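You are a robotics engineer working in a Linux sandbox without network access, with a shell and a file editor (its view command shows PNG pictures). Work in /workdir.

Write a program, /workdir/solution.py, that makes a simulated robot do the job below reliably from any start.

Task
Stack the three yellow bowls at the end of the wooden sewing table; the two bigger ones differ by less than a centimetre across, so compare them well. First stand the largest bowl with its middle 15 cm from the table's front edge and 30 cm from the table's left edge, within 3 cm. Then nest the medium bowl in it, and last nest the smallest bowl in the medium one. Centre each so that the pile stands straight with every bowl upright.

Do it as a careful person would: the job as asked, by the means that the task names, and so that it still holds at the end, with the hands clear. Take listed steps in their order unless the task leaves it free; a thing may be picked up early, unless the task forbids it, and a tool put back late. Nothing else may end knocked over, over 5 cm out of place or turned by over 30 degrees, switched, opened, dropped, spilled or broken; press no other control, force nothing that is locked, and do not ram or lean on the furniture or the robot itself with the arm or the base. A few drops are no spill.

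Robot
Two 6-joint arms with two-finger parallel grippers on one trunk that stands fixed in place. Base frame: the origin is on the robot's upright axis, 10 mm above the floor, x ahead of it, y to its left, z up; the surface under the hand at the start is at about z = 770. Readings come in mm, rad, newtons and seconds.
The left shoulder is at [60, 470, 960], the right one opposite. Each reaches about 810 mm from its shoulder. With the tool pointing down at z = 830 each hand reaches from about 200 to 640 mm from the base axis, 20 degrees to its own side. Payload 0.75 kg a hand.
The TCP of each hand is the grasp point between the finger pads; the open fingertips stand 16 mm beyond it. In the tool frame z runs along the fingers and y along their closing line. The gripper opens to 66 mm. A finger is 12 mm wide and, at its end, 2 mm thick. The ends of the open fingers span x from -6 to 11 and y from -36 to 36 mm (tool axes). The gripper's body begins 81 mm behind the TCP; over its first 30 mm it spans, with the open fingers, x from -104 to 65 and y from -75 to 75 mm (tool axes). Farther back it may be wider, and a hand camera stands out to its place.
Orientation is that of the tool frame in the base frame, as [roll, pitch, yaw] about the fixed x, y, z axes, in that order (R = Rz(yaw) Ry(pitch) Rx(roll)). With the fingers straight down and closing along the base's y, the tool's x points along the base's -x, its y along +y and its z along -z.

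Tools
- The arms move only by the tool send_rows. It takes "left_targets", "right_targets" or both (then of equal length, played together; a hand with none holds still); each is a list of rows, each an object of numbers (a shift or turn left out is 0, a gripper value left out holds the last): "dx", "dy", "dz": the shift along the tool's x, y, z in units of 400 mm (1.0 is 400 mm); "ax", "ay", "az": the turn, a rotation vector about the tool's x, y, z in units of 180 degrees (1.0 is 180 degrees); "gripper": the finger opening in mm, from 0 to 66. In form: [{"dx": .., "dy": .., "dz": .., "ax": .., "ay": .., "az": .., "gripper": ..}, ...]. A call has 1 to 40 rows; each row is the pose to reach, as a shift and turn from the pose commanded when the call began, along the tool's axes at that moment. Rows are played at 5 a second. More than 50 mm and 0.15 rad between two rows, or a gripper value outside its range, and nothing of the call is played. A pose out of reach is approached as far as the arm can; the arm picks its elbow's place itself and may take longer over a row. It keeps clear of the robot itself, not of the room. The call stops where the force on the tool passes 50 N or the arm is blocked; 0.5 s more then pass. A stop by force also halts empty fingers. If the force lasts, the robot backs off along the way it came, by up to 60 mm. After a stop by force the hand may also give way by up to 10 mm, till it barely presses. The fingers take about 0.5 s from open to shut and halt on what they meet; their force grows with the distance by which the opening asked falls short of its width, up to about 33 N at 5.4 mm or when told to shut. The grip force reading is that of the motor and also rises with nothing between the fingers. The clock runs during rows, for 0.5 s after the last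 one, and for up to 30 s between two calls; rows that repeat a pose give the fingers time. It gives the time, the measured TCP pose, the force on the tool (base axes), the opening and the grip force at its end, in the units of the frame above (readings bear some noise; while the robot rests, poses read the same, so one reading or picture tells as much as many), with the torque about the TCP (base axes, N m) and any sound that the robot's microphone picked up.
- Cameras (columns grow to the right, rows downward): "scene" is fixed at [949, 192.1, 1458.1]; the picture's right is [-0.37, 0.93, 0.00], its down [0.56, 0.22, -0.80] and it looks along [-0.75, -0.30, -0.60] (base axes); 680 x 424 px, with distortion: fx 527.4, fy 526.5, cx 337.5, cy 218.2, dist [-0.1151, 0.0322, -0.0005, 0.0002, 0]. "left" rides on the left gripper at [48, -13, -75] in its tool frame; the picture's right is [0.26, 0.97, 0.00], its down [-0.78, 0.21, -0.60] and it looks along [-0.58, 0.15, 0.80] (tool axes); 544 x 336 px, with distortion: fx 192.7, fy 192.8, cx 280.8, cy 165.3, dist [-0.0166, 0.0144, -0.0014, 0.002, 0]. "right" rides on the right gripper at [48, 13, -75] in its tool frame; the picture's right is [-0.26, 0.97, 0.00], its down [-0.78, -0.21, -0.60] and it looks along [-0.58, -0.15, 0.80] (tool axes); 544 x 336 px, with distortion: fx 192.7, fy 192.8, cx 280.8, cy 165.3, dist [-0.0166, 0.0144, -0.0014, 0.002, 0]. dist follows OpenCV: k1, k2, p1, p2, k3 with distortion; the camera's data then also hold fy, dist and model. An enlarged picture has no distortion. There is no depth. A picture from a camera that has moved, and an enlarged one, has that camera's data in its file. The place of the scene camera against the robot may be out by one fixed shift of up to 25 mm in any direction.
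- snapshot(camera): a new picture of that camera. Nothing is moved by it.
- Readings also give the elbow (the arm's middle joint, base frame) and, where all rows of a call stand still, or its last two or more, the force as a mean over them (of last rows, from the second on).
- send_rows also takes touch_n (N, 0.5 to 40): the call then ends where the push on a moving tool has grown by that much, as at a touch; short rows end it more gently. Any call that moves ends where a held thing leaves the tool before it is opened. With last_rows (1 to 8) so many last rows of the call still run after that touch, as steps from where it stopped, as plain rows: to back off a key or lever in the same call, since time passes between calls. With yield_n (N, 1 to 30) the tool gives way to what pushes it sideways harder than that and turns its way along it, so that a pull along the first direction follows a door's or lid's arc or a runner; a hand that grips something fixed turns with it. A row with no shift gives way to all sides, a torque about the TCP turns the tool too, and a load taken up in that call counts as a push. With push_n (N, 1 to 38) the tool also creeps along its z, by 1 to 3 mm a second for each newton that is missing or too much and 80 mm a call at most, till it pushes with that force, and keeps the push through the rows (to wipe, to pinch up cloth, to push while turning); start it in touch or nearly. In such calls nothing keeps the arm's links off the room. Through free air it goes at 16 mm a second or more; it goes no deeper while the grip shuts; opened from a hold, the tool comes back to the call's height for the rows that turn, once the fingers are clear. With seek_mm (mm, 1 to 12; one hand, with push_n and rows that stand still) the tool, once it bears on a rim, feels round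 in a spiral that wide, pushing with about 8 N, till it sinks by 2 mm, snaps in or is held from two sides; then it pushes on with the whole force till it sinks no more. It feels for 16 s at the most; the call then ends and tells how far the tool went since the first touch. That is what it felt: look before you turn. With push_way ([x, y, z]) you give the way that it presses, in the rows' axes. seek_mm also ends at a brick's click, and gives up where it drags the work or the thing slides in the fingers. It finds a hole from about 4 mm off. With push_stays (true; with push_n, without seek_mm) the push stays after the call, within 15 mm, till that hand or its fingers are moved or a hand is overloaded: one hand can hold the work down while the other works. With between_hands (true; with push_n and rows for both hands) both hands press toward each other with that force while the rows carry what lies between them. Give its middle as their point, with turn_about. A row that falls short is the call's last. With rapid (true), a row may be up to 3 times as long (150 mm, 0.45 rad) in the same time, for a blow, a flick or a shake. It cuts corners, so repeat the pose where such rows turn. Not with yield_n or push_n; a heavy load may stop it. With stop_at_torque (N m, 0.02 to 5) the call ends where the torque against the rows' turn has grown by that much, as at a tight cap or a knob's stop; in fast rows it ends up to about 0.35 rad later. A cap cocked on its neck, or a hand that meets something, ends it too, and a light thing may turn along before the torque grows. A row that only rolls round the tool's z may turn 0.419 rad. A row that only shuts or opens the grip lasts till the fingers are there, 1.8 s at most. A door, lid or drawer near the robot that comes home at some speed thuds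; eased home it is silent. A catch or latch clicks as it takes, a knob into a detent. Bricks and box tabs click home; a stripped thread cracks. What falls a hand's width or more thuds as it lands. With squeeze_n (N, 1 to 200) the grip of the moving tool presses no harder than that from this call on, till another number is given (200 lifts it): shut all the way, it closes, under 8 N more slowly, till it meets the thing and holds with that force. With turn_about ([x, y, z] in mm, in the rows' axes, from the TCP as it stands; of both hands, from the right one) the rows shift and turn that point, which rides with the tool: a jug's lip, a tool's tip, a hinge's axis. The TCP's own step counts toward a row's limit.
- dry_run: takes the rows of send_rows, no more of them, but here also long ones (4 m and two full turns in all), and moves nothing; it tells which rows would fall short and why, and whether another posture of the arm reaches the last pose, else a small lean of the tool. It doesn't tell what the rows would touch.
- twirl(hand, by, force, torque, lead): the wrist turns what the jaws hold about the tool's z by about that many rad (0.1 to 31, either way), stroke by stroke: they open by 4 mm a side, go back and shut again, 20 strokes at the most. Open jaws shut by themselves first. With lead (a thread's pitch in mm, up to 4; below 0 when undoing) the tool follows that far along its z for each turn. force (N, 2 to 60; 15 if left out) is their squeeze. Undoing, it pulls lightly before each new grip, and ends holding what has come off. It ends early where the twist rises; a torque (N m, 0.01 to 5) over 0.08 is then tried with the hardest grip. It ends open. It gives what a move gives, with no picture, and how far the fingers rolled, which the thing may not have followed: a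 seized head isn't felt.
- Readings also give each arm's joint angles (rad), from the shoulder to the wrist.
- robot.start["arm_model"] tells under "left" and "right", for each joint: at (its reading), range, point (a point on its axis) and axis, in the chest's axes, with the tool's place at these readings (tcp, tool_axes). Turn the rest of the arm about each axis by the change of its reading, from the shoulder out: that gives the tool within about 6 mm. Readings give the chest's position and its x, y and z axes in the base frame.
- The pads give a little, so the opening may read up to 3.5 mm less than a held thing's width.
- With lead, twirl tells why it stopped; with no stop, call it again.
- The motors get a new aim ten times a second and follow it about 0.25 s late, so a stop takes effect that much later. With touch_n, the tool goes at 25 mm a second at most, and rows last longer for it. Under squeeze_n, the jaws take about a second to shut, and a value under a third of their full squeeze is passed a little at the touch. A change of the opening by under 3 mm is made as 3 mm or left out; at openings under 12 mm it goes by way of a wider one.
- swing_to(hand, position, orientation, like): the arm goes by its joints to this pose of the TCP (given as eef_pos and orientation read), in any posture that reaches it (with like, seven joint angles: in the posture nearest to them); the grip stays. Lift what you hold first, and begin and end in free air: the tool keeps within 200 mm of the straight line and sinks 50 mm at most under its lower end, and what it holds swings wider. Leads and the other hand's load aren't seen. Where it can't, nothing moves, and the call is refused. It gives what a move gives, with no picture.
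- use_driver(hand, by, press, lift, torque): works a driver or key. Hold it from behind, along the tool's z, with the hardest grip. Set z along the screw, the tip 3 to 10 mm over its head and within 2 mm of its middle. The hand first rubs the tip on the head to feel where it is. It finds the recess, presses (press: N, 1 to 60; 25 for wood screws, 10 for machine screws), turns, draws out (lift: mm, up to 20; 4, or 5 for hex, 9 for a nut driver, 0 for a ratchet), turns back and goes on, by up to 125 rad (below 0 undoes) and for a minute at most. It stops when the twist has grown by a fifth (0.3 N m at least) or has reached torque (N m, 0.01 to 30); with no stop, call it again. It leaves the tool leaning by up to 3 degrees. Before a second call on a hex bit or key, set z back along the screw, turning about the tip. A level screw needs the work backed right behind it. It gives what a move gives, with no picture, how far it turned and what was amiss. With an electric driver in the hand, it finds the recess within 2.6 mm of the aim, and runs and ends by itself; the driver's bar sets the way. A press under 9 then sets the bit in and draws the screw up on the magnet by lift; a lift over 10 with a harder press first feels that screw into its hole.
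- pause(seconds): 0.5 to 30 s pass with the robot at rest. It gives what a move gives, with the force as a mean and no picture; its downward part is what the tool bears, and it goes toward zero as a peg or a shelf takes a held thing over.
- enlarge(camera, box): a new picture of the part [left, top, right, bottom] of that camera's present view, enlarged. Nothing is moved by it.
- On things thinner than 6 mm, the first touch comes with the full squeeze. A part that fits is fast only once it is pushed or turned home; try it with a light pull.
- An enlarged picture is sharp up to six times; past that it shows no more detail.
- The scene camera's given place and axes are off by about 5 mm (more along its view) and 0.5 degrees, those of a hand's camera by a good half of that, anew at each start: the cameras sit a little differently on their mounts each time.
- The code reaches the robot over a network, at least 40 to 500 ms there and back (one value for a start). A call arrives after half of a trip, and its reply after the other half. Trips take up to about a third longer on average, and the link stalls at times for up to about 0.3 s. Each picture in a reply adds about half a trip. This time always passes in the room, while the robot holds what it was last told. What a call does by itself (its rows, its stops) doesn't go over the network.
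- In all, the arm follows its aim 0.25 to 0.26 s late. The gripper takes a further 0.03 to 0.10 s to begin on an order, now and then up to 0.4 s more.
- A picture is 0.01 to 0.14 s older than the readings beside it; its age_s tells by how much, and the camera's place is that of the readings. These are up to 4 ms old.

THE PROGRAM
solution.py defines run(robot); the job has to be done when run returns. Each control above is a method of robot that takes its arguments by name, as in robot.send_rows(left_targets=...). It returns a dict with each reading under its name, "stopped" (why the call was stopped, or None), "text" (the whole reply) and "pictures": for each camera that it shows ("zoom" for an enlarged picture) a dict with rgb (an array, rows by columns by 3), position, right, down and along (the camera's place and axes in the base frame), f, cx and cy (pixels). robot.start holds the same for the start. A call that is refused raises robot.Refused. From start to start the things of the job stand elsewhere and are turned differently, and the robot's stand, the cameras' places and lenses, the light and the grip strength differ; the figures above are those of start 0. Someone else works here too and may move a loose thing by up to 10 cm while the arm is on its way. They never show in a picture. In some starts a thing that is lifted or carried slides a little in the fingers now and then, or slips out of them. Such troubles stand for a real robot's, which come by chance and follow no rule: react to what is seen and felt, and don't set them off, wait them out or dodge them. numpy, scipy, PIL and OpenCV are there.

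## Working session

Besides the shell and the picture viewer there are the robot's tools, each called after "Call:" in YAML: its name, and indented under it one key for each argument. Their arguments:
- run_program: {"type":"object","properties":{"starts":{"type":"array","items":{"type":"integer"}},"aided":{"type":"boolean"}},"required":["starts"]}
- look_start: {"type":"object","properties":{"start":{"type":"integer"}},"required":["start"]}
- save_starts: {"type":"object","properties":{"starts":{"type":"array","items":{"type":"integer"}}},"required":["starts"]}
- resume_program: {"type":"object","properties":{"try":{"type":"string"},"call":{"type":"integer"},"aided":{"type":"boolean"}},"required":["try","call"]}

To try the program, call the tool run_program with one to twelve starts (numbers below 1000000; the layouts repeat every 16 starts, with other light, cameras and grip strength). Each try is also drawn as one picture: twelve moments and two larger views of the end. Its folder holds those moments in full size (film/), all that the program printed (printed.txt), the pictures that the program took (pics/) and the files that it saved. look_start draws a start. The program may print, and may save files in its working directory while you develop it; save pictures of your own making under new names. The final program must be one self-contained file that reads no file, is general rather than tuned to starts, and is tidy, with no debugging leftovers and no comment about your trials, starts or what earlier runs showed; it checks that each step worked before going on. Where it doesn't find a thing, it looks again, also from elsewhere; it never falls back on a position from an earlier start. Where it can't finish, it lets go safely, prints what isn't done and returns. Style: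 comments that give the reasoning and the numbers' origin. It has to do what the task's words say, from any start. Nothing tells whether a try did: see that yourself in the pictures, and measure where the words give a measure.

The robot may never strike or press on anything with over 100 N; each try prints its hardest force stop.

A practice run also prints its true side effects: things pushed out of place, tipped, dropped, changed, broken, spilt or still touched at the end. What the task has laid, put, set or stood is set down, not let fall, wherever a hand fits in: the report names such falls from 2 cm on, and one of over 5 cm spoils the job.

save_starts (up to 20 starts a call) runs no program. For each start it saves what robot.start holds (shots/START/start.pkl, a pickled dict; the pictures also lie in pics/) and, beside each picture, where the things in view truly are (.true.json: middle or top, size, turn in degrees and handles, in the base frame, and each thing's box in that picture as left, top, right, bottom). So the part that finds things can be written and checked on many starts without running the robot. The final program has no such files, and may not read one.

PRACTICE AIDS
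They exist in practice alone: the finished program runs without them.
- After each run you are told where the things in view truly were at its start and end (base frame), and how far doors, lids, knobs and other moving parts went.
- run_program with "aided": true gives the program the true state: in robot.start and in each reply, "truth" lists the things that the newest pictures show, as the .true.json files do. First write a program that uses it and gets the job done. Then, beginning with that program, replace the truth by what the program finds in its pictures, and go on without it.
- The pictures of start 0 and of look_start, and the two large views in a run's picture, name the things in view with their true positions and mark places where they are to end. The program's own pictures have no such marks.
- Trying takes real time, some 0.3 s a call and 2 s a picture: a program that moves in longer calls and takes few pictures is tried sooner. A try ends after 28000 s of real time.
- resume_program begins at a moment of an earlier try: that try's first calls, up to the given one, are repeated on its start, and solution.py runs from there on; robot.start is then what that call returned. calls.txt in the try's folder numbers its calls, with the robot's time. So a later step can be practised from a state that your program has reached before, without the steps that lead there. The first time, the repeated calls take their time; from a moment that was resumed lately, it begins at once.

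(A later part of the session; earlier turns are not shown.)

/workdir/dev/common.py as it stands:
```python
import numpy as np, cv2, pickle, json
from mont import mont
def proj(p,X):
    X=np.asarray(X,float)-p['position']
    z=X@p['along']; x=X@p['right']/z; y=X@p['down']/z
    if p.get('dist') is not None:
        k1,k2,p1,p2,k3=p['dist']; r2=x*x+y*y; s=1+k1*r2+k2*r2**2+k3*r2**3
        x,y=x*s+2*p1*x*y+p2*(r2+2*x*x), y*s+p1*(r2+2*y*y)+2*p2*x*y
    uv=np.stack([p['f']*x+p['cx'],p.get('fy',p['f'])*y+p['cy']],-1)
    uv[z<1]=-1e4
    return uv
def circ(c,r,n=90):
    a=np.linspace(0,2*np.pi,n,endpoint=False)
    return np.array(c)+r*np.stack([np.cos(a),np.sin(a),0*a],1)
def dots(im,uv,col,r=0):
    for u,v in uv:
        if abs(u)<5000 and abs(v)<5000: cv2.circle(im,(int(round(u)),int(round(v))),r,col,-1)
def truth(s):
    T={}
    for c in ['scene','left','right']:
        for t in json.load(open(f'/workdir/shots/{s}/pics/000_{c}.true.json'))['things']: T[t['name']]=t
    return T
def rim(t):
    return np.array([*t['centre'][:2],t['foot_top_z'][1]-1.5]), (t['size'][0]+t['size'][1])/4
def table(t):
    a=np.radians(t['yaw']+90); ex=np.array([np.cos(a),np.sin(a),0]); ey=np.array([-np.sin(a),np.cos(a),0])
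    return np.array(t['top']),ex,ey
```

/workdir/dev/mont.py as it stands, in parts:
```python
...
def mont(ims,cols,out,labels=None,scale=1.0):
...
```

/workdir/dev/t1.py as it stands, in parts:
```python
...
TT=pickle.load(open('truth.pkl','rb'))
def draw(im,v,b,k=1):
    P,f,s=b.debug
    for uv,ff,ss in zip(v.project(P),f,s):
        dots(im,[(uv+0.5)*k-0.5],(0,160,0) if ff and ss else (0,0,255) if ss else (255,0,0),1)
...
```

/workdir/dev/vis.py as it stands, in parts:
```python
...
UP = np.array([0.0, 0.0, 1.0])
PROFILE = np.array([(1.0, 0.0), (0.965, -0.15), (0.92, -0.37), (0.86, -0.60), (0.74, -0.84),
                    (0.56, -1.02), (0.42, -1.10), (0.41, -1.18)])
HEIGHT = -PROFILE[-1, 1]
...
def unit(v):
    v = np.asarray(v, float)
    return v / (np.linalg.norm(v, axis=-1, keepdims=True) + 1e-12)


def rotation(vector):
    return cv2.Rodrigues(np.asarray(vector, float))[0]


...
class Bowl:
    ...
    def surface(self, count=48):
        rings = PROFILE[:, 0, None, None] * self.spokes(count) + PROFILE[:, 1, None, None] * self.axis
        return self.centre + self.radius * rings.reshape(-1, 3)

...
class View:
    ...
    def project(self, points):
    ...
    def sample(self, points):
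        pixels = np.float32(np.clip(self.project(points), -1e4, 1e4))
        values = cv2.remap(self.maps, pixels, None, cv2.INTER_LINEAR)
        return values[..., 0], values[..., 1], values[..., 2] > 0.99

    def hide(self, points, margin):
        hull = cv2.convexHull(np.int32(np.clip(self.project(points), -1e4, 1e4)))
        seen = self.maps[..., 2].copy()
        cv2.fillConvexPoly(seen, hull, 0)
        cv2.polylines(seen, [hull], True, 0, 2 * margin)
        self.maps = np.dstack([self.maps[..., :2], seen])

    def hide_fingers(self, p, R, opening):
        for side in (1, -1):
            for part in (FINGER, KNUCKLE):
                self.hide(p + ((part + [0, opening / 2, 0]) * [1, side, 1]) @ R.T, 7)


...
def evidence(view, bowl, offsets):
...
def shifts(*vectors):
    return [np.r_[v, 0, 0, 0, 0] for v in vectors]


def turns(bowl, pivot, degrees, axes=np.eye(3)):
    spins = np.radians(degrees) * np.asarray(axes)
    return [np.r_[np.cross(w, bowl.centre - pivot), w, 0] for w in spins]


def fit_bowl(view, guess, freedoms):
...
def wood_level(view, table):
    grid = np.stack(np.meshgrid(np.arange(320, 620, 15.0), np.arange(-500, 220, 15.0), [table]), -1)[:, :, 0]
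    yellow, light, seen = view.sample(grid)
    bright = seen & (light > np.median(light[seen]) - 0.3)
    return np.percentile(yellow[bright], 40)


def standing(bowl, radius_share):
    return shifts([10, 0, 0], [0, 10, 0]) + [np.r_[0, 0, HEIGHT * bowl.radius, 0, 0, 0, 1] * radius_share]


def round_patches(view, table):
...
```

View /workdir/dev/a.png

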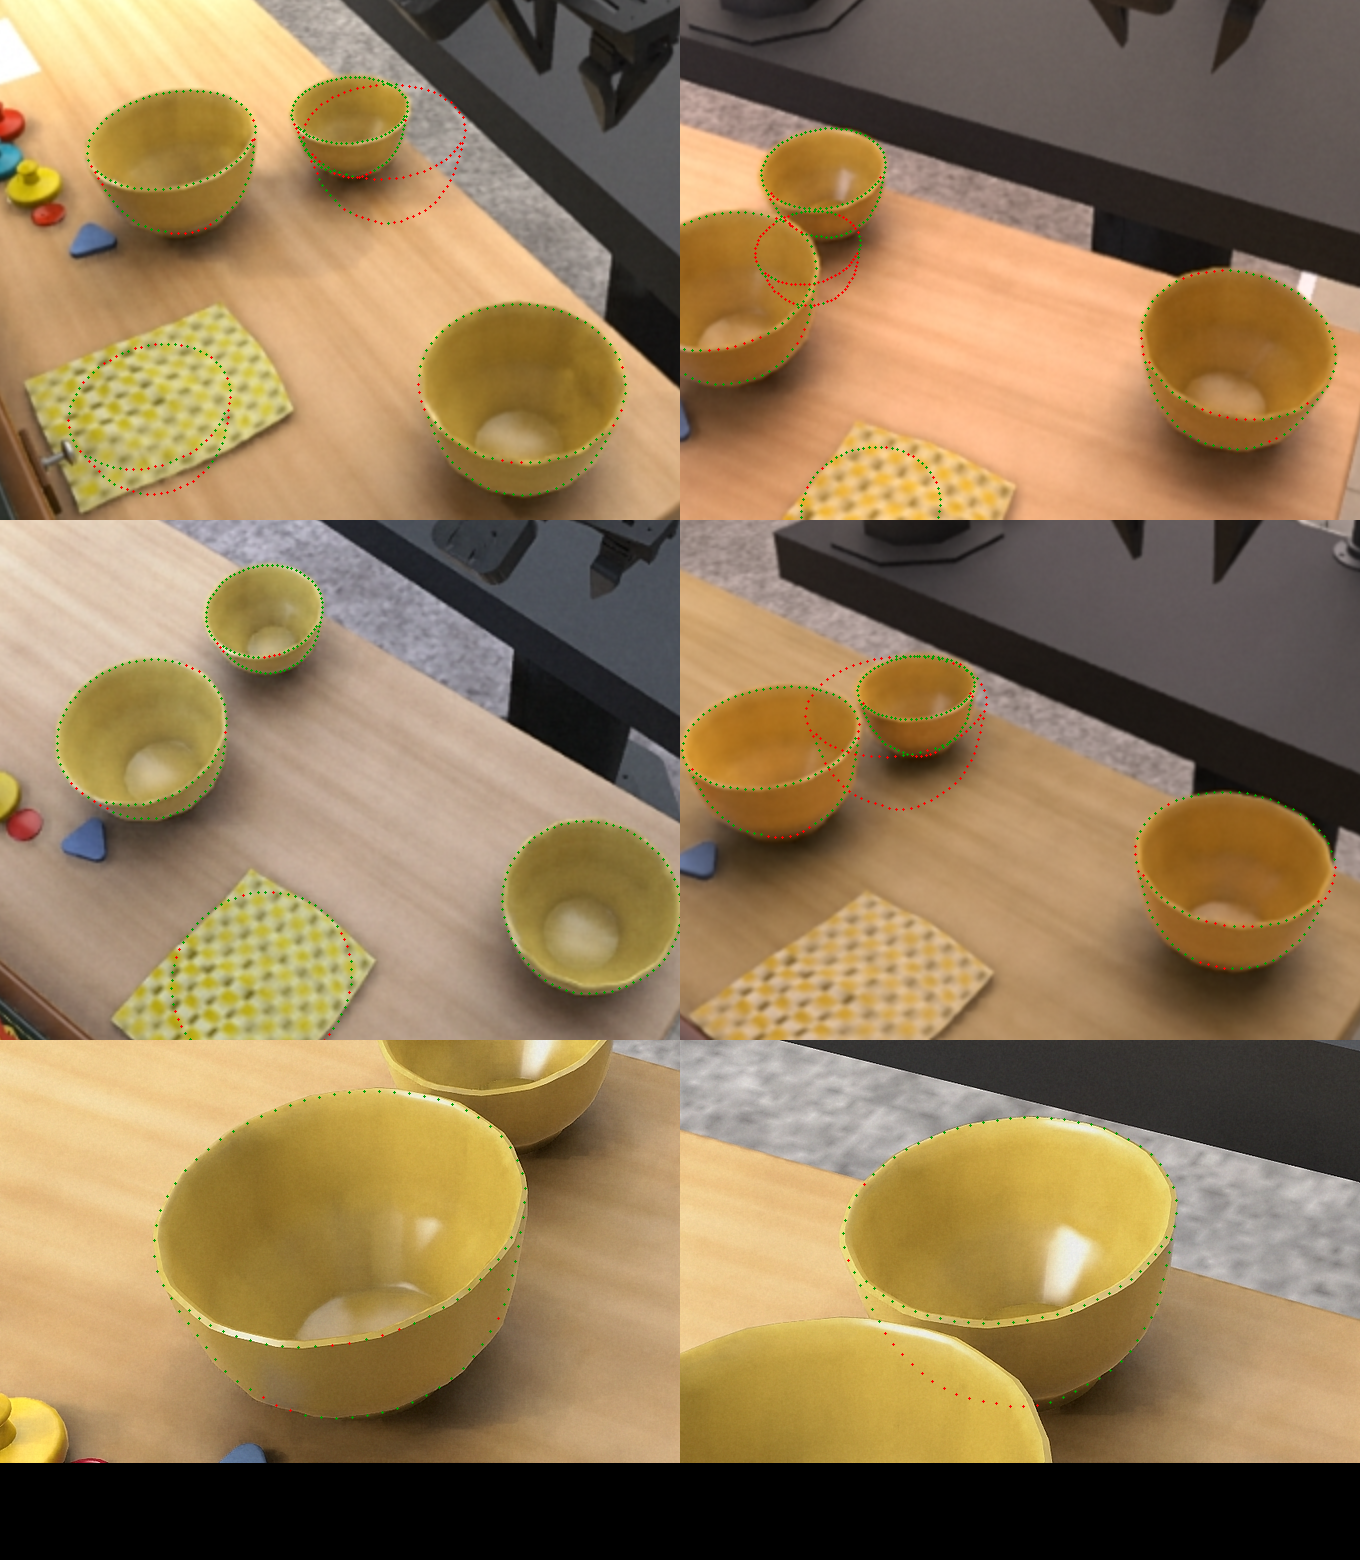

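```bash
cd /workdir/dev; cat > shape.py <<'E'
from t1 import *
from scipy.spatial.transform import Rotation as Rot
import vis
np.set_printoptions(precision=3,suppress=True,linewidth=180)
NH=6; K=len(PROFILE)
def harm(phi,n): return np.stack([np.ones_like(phi)]+[f(k*phi) for k in range(1,n+1) for f in (np.cos,np.sin)],1)
rowsA=[]; info=[]
for s in range(96):
    d=pickle.load(open(f'../shots/{s}/start.pkl','rb')); T=TT[s%16]
    for cam in ('scene','left','right'):
        v=View(d['pictures'][cam])
        if cam!='scene': v.hide_fingers(np.array(d[cam+'_eef_pos']),Rot.from_euler('xyz',d[cam+'_orientation']).as_matrix(),66)
        v.wood=wood_level(v,780)
        A=[];N=[];y=[]
        for n in ('large','medium','small'):
            t=T[n+' bowl']; c,R=rim(t); c[2]=t['foot_top_z'][0]+HEIGHT*R; g=Bowl(c,R)
            fr=shifts(*np.eye(3)*13) if cam=='scene' else shifts(*np.eye(3)*6)+turns(g,v.position,2.5)
            if (c-v.position)@v.axes[2]<120: continue
            b=fit_bowl(v,g,fr)
            if b.match<0.7 or b.seen<0.6: continue
            off=np.arange(-6,6,0.25); P,Nn,st,seen=evidence(v,b,off)
            k=(st*np.exp(-(off/6)**2)).argmax(1); ok=(st.max(1)>0.3)&seen.all(1)&(k>0)&(k<len(off)-1)
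            P,Nn,e=P[ok],Nn[ok],off[k[ok]]
            arm=P-b.centre; Q=rotation(np.cross(b.axis,UP)); arm0=arm@Q.T; P0=c+arm0
            e=e+((P-P0)*Nn).sum(1)
            phi=np.arctan2(arm0[:,1],arm0[:,0])-np.radians(t['yaw']); z=arm0[:,2]/R
            sp=unit(arm0*[1,1,0]); nr=(sp*Nn).sum(1)*R; nz=Nn[:,2]*R
            W=np.stack([np.interp(-z,-PROFILE[:,1],np.eye(K)[j]) for j in range(K)],1)
            top=np.clip(1+z/HEIGHT,0,1)
            A.append(np.c_[harm(phi,NH)[:,1:]*(nr*top)[:,None],harm(phi,NH)*(nz*top)[:,None],W*nr[:,None]])
            N.append(np.c_[Nn*(13 if cam=='scene' else 6),np.cross(P0-v.position,Nn)*np.radians(0.4 if cam=='scene' else 2.5)]); y.append(e)
        if A: rowsA.append((np.vstack(A),np.vstack(N),np.concatenate(y))); info.append((s,cam,len(A)))
x=0
Wt=[np.ones(len(y)) for A,N,y in rowsA]
for it in range(4):
    H=0;g=0;Ms=[]
    for (A,N,y),w in zip(rowsA,Wt):
        A,N,y=A*w[:,None],N*w[:,None],y*w
        M=np.linalg.solve(N.T@N+9*np.eye(6),N.T); Ms.append(M); Ap=A-N@M@A
        H=H+A.T@Ap; g=g+Ap.T@y
    x=np.linalg.solve(H+1e4*np.eye(len(g)),g)
    nu=[M@((y-A@x)*w) for (A,N,y),w,M in zip(rowsA,Wt,Ms)]
    res=[y-A@x-N@u for (A,N,y),u in zip(rowsA,nu)]
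    Wt=[1/np.sqrt(1+(r/1.2)**2) for r in res]
print('rms',np.median(np.abs(np.concatenate(res))))
print('r harm',x[:2*NH].reshape(-1,2)); print('z0',x[2*NH],'z harm',x[2*NH+1:4*NH+1].reshape(-1,2)); print('profile',PROFILE[:,0]+x[4*NH+1:])
for cam in ('scene','left','right'):
    U=np.array([u for u,i in zip(nu,info) if i[1]==cam and i[2]>=2])*([13]*3+[0.4]*3 if cam=='scene' else [6]*3+[2.5]*3)
    print(cam,len(U),'camera error mean',-U.mean(0),'sd',U.std(0))
E
python3 shape.py
```

```text
rms 0.47451446545811227
r harm [[-0.002 -0.002]
 [ 0.    -0.001]
 [ 0.001  0.001]
 [-0.     0.   ]
 [-0.     0.   ]
 [ 0.     0.   ]]
z0 0.01236549548290563 z harm [[ 0.004 -0.003]
 [ 0.004 -0.001]
 [-0.     0.   ]
 [-0.001 -0.001]
 [-0.001  0.   ]
 [-0.    -0.   ]]
profile [0.994 0.954 0.918 0.866 0.739 0.531 0.392 0.394]
scene 96 camera error mean [  0.723   1.732 -10.897  -0.042   0.066   0.006] sd [6.99  6.766 5.85  0.242 0.224 0.249]
left 35 camera error mean [-0.492  4.357  2.866 -0.912  0.893 -0.02 ] sd [2.76  3.85  4.715 1.533 2.563 1.433]
right 79 camera error mean [-2.292 -0.003  2.802  0.002 -0.521  1.623] sd [3.061 2.576 4.005 1.721 1.618 2.061]
```

```bash
cd /workdir/dev; python3 - <<'E'
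s=open('shape.py').read()
s=s.replace("A.append(np.c_[harm(phi,NH)[:,1:]*(nr*top)[:,None],harm(phi,NH)*(nz*top)[:,None],W*nr[:,None]])","a=np.c_[harm(phi,NH)[:,1:]*(nr*top)[:,None],harm(phi,NH)*(nz*top)[:,None],W*nr[:,None]]; A.append(np.hstack([a*(n==m) for m in ('large','medium','small')]))")
s=s.replace("print('r harm',x[:2*NH].reshape(-1,2)); print('z0',x[2*NH],'z harm',x[2*NH+1:4*NH+1].reshape(-1,2)); print('profile',PROFILE[:,0]+x[4*NH+1:])","for x in x.reshape(3,-1): print('r harm',np.hypot(*x[:2*NH].reshape(-1,2).T)); print('z0',x[2*NH].round(3),'z harm',np.hypot(*x[2*NH+1:4*NH+1].reshape(-1,2).T)); print('profile',PROFILE[:,0]+x[4*NH+1:])")
open('shape.py','w').write(s)
E
python3 shape.py
```

```text
rms 0.411503244333566
r harm [0.009 0.001 0.003 0.    0.002 0.001]
z0 -0.002 z harm [0.003 0.01  0.    0.003 0.    0.002]
profile [0.992 0.956 0.92  0.869 0.744 0.544 0.401 0.405]
r harm [0.004 0.001 0.001 0.    0.    0.   ]
z0 0.002 z harm [0.003 0.001 0.001 0.001 0.001 0.   ]
profile [0.999 0.964 0.924 0.876 0.761 0.559 0.422 0.409]
r harm [0.006 0.001 0.001 0.    0.    0.   ]
z0 -0.016 z harm [0.006 0.    0.001 0.001 0.001 0.001]
profile [0.987 0.941 0.908 0.851 0.734 0.544 0.407 0.417]
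scene 96 camera error mean [  0.395   0.663 -10.436   0.046  -0.01   -0.056] sd [7.193 6.91  5.921 0.252 0.221 0.255]
left 35 camera error mean [-1.114  2.32   1.74  -0.708  0.803  0.084] sd [2.647 3.939 4.396 1.546 2.516 1.443]
right 79 camera error mean [-2.447 -0.176  0.082  0.026 -0.629  1.484] sd [3.022 2.496 4.077 1.747 1.604 2.063]
```

```bash
cd /workdir/dev; python3 - <<'E'
import re
s=open('vis.py').read()
s=re.sub(r"PROFILE = np.array\(.*?\]\)\n","PROFILE = np.array([(1.0, 0.0), (0.962, -0.15), (0.925, -0.37), (0.873, -0.60), (0.753, -0.84),\n                    (0.553, -1.02), (0.413, -1.10), (0.41, -1.18)])\n",s,1,re.S)
open('vis.py','w').write(s)
E
cat > t2.py <<'E'
from t1 import *
ims=[]
for s in (46,63,85,3,90,37):
    d=pickle.load(open(f'../shots/{s}/start.pkl','rb'))
    v=View(d['pictures']['scene']); v.wood=wood_level(v,780)
    C=round_patches(v,780); B=[fit_bowl(v,c,standing(c,0.08)) for c in C]
    b=max(B,key=lambda b:b.centre[1]); b2=fit_bowl(v,b,standing(b,0.08)); print(b.radius,b2.radius,b.match,b2.match,b.chi)
    im=cv2.resize(v.rgb[:,:,::-1],None,fx=4,fy=4,interpolation=cv2.INTER_CUBIC)
    draw(im,v,b,4)
    uv=v.project(b.centre-20*UP)*4
    ims.append(cv2.getRectSubPix(im,(480,480),tuple(uv)))
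mont(ims,3,'a.png')
E
python3 t2.py
```

```text
73.88390933199808 73.90178290843585 0.9042553191489362 0.9148936170212766 0.6795218747302894
72.11972520954147 72.07433119768218 0.7938144329896907 0.7938144329896907 0.7381256790629387
75.34230244244111 75.3733561099751 0.8865979381443299 0.865979381443299 1.1753908076790816
69.93986533591364 69.9686775821845 0.8 0.7789473684210526 0.7846396407253935
72.62804049202158 72.57063470045355 0.9587628865979382 0.9690721649484536 0.5164184851870532
75.11674304988965 75.13452785397813 0.8421052631578947 0.8526315789473684 0.9870884248649348<stdin>:3: DeprecationWarning: 'count' is passed as positional argument
```

View /workdir/dev/a.png

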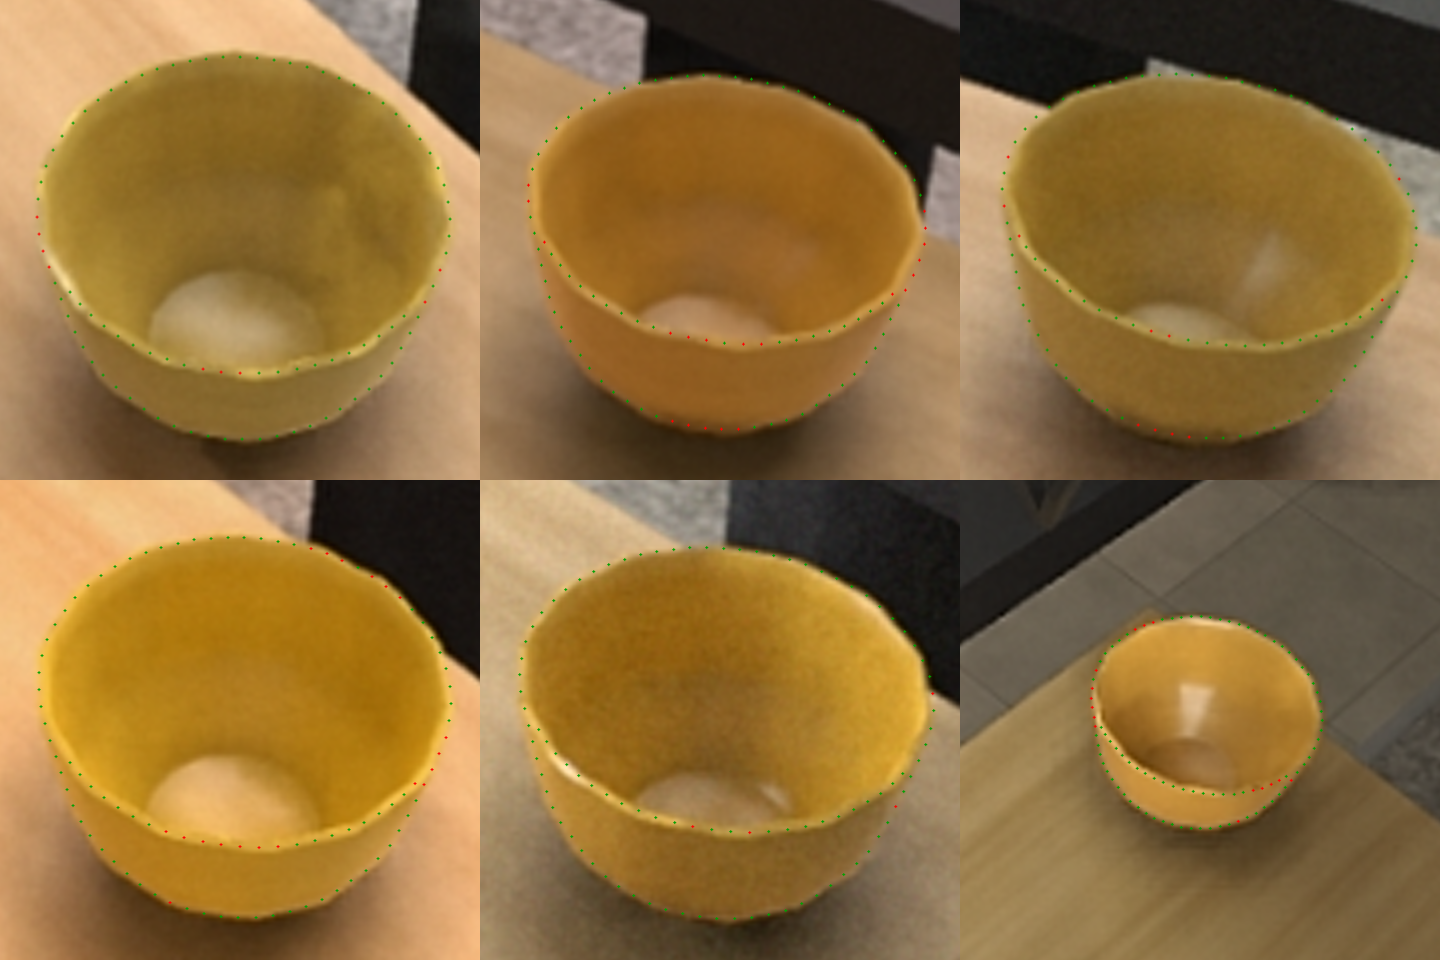

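```bash
cd /workdir/dev; sed -i 's/k=(st\*np.exp(-(off\/6)\*\*2)).argmax(1)/st=st*(st==maximum_filter1d(st,17,axis=1)); k=(st*np.exp(-(off\/9)**2)).argmax(1)/' shape.py; python3 shape.py; sed -e 's/a\*(n==m) for m in/a*(m=="large") for m in/; s/np.hypot(\*x\[:2\*NH\].reshape(-1,2).T)/x[:2*NH]/; s/np.hypot(\*x\[2\*NH+1:4\*NH+1\].reshape(-1,2).T)/x[2*NH+1:4*NH+1]/' shape.py > shape1.py; python3 shape1.py | head -4
```

```text
rms 0.7577606550995184
r harm [0.008 0.002 0.004 0.001 0.005 0.003]
z0 -0.004 z harm [0.002 0.021 0.001 0.008 0.002 0.002]
profile [0.987 0.928 0.926 0.885 0.762 0.514 0.373 0.371]
r harm [0.006 0.001 0.001 0.001 0.001 0.   ]
z0 0.001 z harm [0.004 0.003 0.002 0.002 0.002 0.001]
profile [0.998 0.928 0.926 0.895 0.785 0.544 0.405 0.391]
r harm [0.007 0.001 0.003 0.    0.    0.001]
z0 -0.023 z harm [0.008 0.001 0.003 0.001 0.002 0.001]
profile [0.985 0.907 0.915 0.857 0.734 0.504 0.388 0.458]
scene 96 camera error mean [ 0.577  0.911 -9.863  0.056 -0.041 -0.062] sd [6.829 6.894 5.645 0.235 0.177 0.238]
left 35 camera error mean [-0.706  2.516  1.351 -0.762  0.884  0.092] sd [2.558 3.609 4.329 1.54  2.484 1.43 ]
right 79 camera error mean [-1.657 -0.387 -0.203  0.058 -0.496  1.493] sd [3.065 2.171 4.222 1.767 1.582 2.031]
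rms 0.8511169698099055
r harm [-0.001 -0.004 -0.    -0.001  0.001  0.001 -0.001  0.001 -0.001  0.001  0.001 -0.   ]
z0 0.019 z harm [ 0.004 -0.003  0.01  -0.003 -0.     0.002 -0.004 -0.002 -0.001  0.001  0.     0.   ]
profile [0.991 0.919 0.922 0.88  0.751 0.487 0.351 0.395]
```

```bash
cd /workdir/dev; cat >> vis.py <<'E'


def roughness(view, bowl):
    spokes = bowl.spokes(90)
    rings = bowl.centre + bowl.radius * np.array([0.5, 0.65, 0.8])[:, None, None] * spokes
    yellow, _, seen = view.sample(rings)
    bends = np.abs(yellow - (np.roll(yellow, 2, 1) + np.roll(yellow, -2, 1)) / 2)
    return np.median(bends[seen]) / max(np.median(yellow[seen]) - view.wood, 0.01) if seen.any() else 1.0


def find_bowls(view, table):
    fits = [fit_bowl(view, patch, standing(patch, 0.08)) for patch in round_patches(view, table)]
    return [b for b in fits if b.match > 0.55 and roughness(view, b) < 0.12]


def hand_freedoms(view, bowl):
    return shifts(*7 * np.eye(3)) + turns(bowl, view.position, 3)


def register(view, bowls):
    """Moves the view's camera so that the bowls in its picture fall on the given ones."""
    pairs = []
    for bowl in bowls:
        if unit(bowl.centre - view.position) @ view.axes[2] > 0.45:
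            fit = fit_bowl(view, bowl, shifts(*12 * np.eye(3)) + turns(bowl, view.position, 3))
            if fit.match > 0.6 and fit.seen > 0.55:
                pairs.append((fit, bowl))
    if not pairs:
        return 0
    seen, known = (np.array([pair[k].centre for pair in pairs]) for k in (0, 1))
    tie = (known - known.mean(0)).T @ (seen - seen.mean(0)) + 25 ** 2 * np.eye(3)
    tie += sum(70 ** 2 * np.outer(bowl.axis, fit.axis) for fit, bowl in pairs)
    u, _, vt = np.linalg.svd(tie)
    turn = u @ vt
    view.position = known.mean(0) + turn @ (view.position - seen.mean(0))
    view.axes = view.axes @ turn.T
    view.pairs = pairs
    return len(pairs)


THICK = 0


def find_corner(view, table, bowls):
    for bowl in bowls:
        if unit(bowl.centre - view.position) @ view.axes[2] > 0.3:
            view.hide(bowl.surface(), 3)
    nearest, leftmost = min(b.centre[0] for b in bowls), max(b.centre[1] for b in bowls)
    grid = np.stack(np.meshgrid(np.arange(150, 720, 2.0), np.arange(-300, 560, 2.0), [table], indexing="ij"), -1)[:, :, 0]
    borders = []
    for outward, beyond in (([-4, 0, 0], grid[..., 0] < nearest), ([0, 4, 0], grid[..., 1] > leftmost)):
        (inside, _, seen_in), (outside, _, seen_out) = view.sample(grid - outward), view.sample(grid + outward)
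        step = inside - outside
        axis = int(outward[0] == 0)
        border = beyond & seen_in & seen_out & (step > 0.12) & (step == maximum_filter1d(step, 7, axis=axis))
        border &= view.sample(grid - 3 * np.array(outward))[0] > view.wood - 0.15
        borders.append(grid[border])
    best = None
    for yaw in np.radians(np.arange(-20, 20, 0.25)):
        axes = rotation(yaw * UP).T[:2]
        lines = []
        for points, axis in zip(borders, axes):
            votes = gaussian_filter1d(np.bincount(np.int32(np.round(points @ axis) + 500), minlength=2).astype(float), 2)
            lines.append((np.argmax(votes) - 500, votes.max() * 10))
        if best is None or sum(l[1] for l in lines) > best[0]:
            best = sum(l[1] for l in lines), axes, lines
    _, axes, lines = best
    corner = table * UP
    for axis, (offset, _), sign in zip(axes, lines, (-1, 1)):
        overhang = max(sign * (view.position @ axis - offset), 0)
        corner = corner + axis * (offset - sign * overhang * THICK / (view.position[2] - table))
    return corner, axes, [l[1] for l in lines]
E
cat > t3.py <<'E'
from t1 import *
from scipy.spatial.transform import Rotation as Rot
np.set_printoptions(precision=2,suppress=True,linewidth=180)
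G=pickle.load(open('goals.pkl','rb'))
ro=[];rn=[];E={'scene':[],'left':[]};CP={'left':[],'right':[]}
for s in range(96):
    d=pickle.load(open(f'../shots/{s}/start.pkl','rb')); T=TT[s%16]
    v=View(d['pictures']['scene']); v.wood=wood_level(v,780)
    tc=np.array([rim(T[n+' bowl'])[0] for n in ('large','medium','small')])
    for p in round_patches(v,780):
        b=fit_bowl(v,p,standing(p,0.08))
        if b.match>0.5: (ro if np.linalg.norm((tc-b.centre)[:,:2],axis=1).min()<45 else rn).append(roughness(v,b))
    B=sorted(find_bowls(v,780),key=lambda b:-b.radius)
    if len(B)!=3: print(s,'n',len(B)); continue
    sc=np.array([b.centre for b in B]); k=np.linalg.norm(tc-tc.mean(0))/np.linalg.norm(sc-sc.mean(0))
    W=lambda X: tc.mean(0)+k*(X-sc.mean(0))
    for cam in ('scene','left','right'):
        h=v;n=3
        if cam!='scene':
            h=View(d['pictures'][cam]); h.hide_fingers(np.array(d[cam+'_eef_pos']),Rot.from_euler('xyz',d[cam+'_orientation']).as_matrix(),66); h.wood=wood_level(h,780)
            p0=h.position; n=register(h,B); CP[cam].append(np.r_[W(h.position)-p0,n])
        if cam=='right': continue
        C,ax,ln=find_corner(h,780,B)
        g=W(C)+150*ax[0]-300*ax[1]
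        E[cam].append(np.r_[(g-G[s%16][0])[:2],np.degrees(np.arctan2(ax[0,1],ax[0,0])-G[s%16][1]),ln,n,s,(C-h.position)[:2]/(h.position[2]-780)])
print('rough bowls',np.percentile(ro,[50,95,100]),'others',np.sort(rn)[:8])
for cam in E:
    e=np.array(E[cam]); ok=(e[:,4]>40); print(cam,ok.sum(),'mean',e[ok,:6].mean(0),'sd',e[ok,:3].std(0)); print(e[ok&(np.hypot(e[:,0],e[:,1])>12)][:12])
    print('thick x',np.polyfit(np.maximum(e[:,7],0),e[:,0],1),'y',np.polyfit(np.maximum(-e[ok,8],-0.001*e[ok,6]/100),e[ok,1],1))
for c in CP:
    e=np.array(CP[c])
    for n in (0,1,2,3):
        if (e[:,3]==n).any(): print(c,n,(e[:,3]==n).sum(),e[e[:,3]==n,:3].mean(0),e[e[:,3]==n,:3].std(0))
E
python3 t3.py
```

```text
rough bowls [0.02 0.03 0.05] others [0.02 0.02 0.02 0.02 0.02 0.15 0.19 0.19]
scene 84 mean [  2.4    6.67   0.14 319.35 197.63   3.  ] sd [ 4.07 10.75  0.49]
[[  3.95  12.28   0.38 319.04 213.23   3.     2.    -0.67  -0.4 ]
 [  6.7   11.21  -0.3  361.97  68.67   3.     3.    -0.74  -0.41]
 [  3.42  17.22   1.05 359.23 184.     3.     9.    -0.59  -0.4 ]
 [  3.32  17.7    0.83 254.66 177.71   3.    15.    -0.91  -0.61]
 [ -3.84  79.29   0.45 184.7   49.1    3.    19.    -0.6   -0.28]
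 [  1.58  19.3    0.05 272.85 367.02   3.    25.    -0.01  -0.54]
 [  0.44  12.35   0.49 166.14 233.36   3.    27.    -0.39  -0.35]
 [  1.11  19.92   0.84 290.82 211.16   3.    29.    -0.8   -0.76]
 [  7.26  11.58   0.1  294.29  61.02   3.    30.    -0.8   -0.37]
 [  3.11  12.58  -0.17 404.35  55.21   3.    31.    -0.42  -0.29]
 [  2.64  17.97   0.34 418.43  69.05   3.    36.    -0.44  -0.43]
 [  1.89  15.93  -0.41 483.36  48.64   3.    45.    -0.28  -0.57]]
thick x [-33.69   2.31] y [37.29 -0.49]
left 96 mean [ -4.74  -1.07  -1.   276.16 219.36   1.46] sd [10.55  7.33  2.14]
[[-16.32  -9.9   -3.37 145.83 326.2    1.     2.    -0.03   0.48]
 [-19.85  -3.79  -4.85 338.69 235.99   1.     5.     0.12   0.68]
 [ 17.46  -0.84   3.73 148.42 228.92   1.    12.    -0.07   0.58]
 [-16.36  -3.37  -3.67 214.03 225.39   1.    15.    -0.01   0.49]
 [-12.46  -5.98  -2.37 158.74 281.29   1.    18.    -0.03   0.59]
 [-17.85 -14.64  -4.35 293.28 141.42   1.    21.     0.08   0.69]
 [ -1.02 -12.2    2.34 255.71 191.11   1.    29.    -0.04   0.43]
 [-20.72  -9.5   -4.42 125.76 269.45   1.    31.    -0.05   0.6 ]
 [-12.79  -0.36  -1.98 179.14 364.61   1.    33.    -0.11   0.54]
 [-17.02  -8.19  -2.62 161.68 260.06   1.    34.    -0.01   0.57]
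 [-11.62   3.22  -3.66 293.78 169.92   1.    36.     0.14   0.53]
 [-21.44   2.55  -5.1  182.39 272.8    1.    37.    -0.03   0.6 ]]
thick x [24.87 -6.59] y [-1451.59    -1.75]
left 0 1 [36.45 25.2  -5.43] [0. 0. 0.]
left 1 50 [ 0.44 -1.4  -0.02] [6.94 6.73 6.8 ]
left 2 45 [-0.44  2.77  0.15] [5.81 8.33 4.69]
right 0 5 [11.12  6.76 -5.33] [ 9.46 10.76  6.08]
right 1 10 [-1.95 -1.67  3.39] [5.86 9.35 6.18]
right 2 78 [-0.29  2.94 -1.71] [7.2  7.81 7.75]
right 3 3 [-16.64   1.32  -7.  ] [1.83 3.4  1.76]
```

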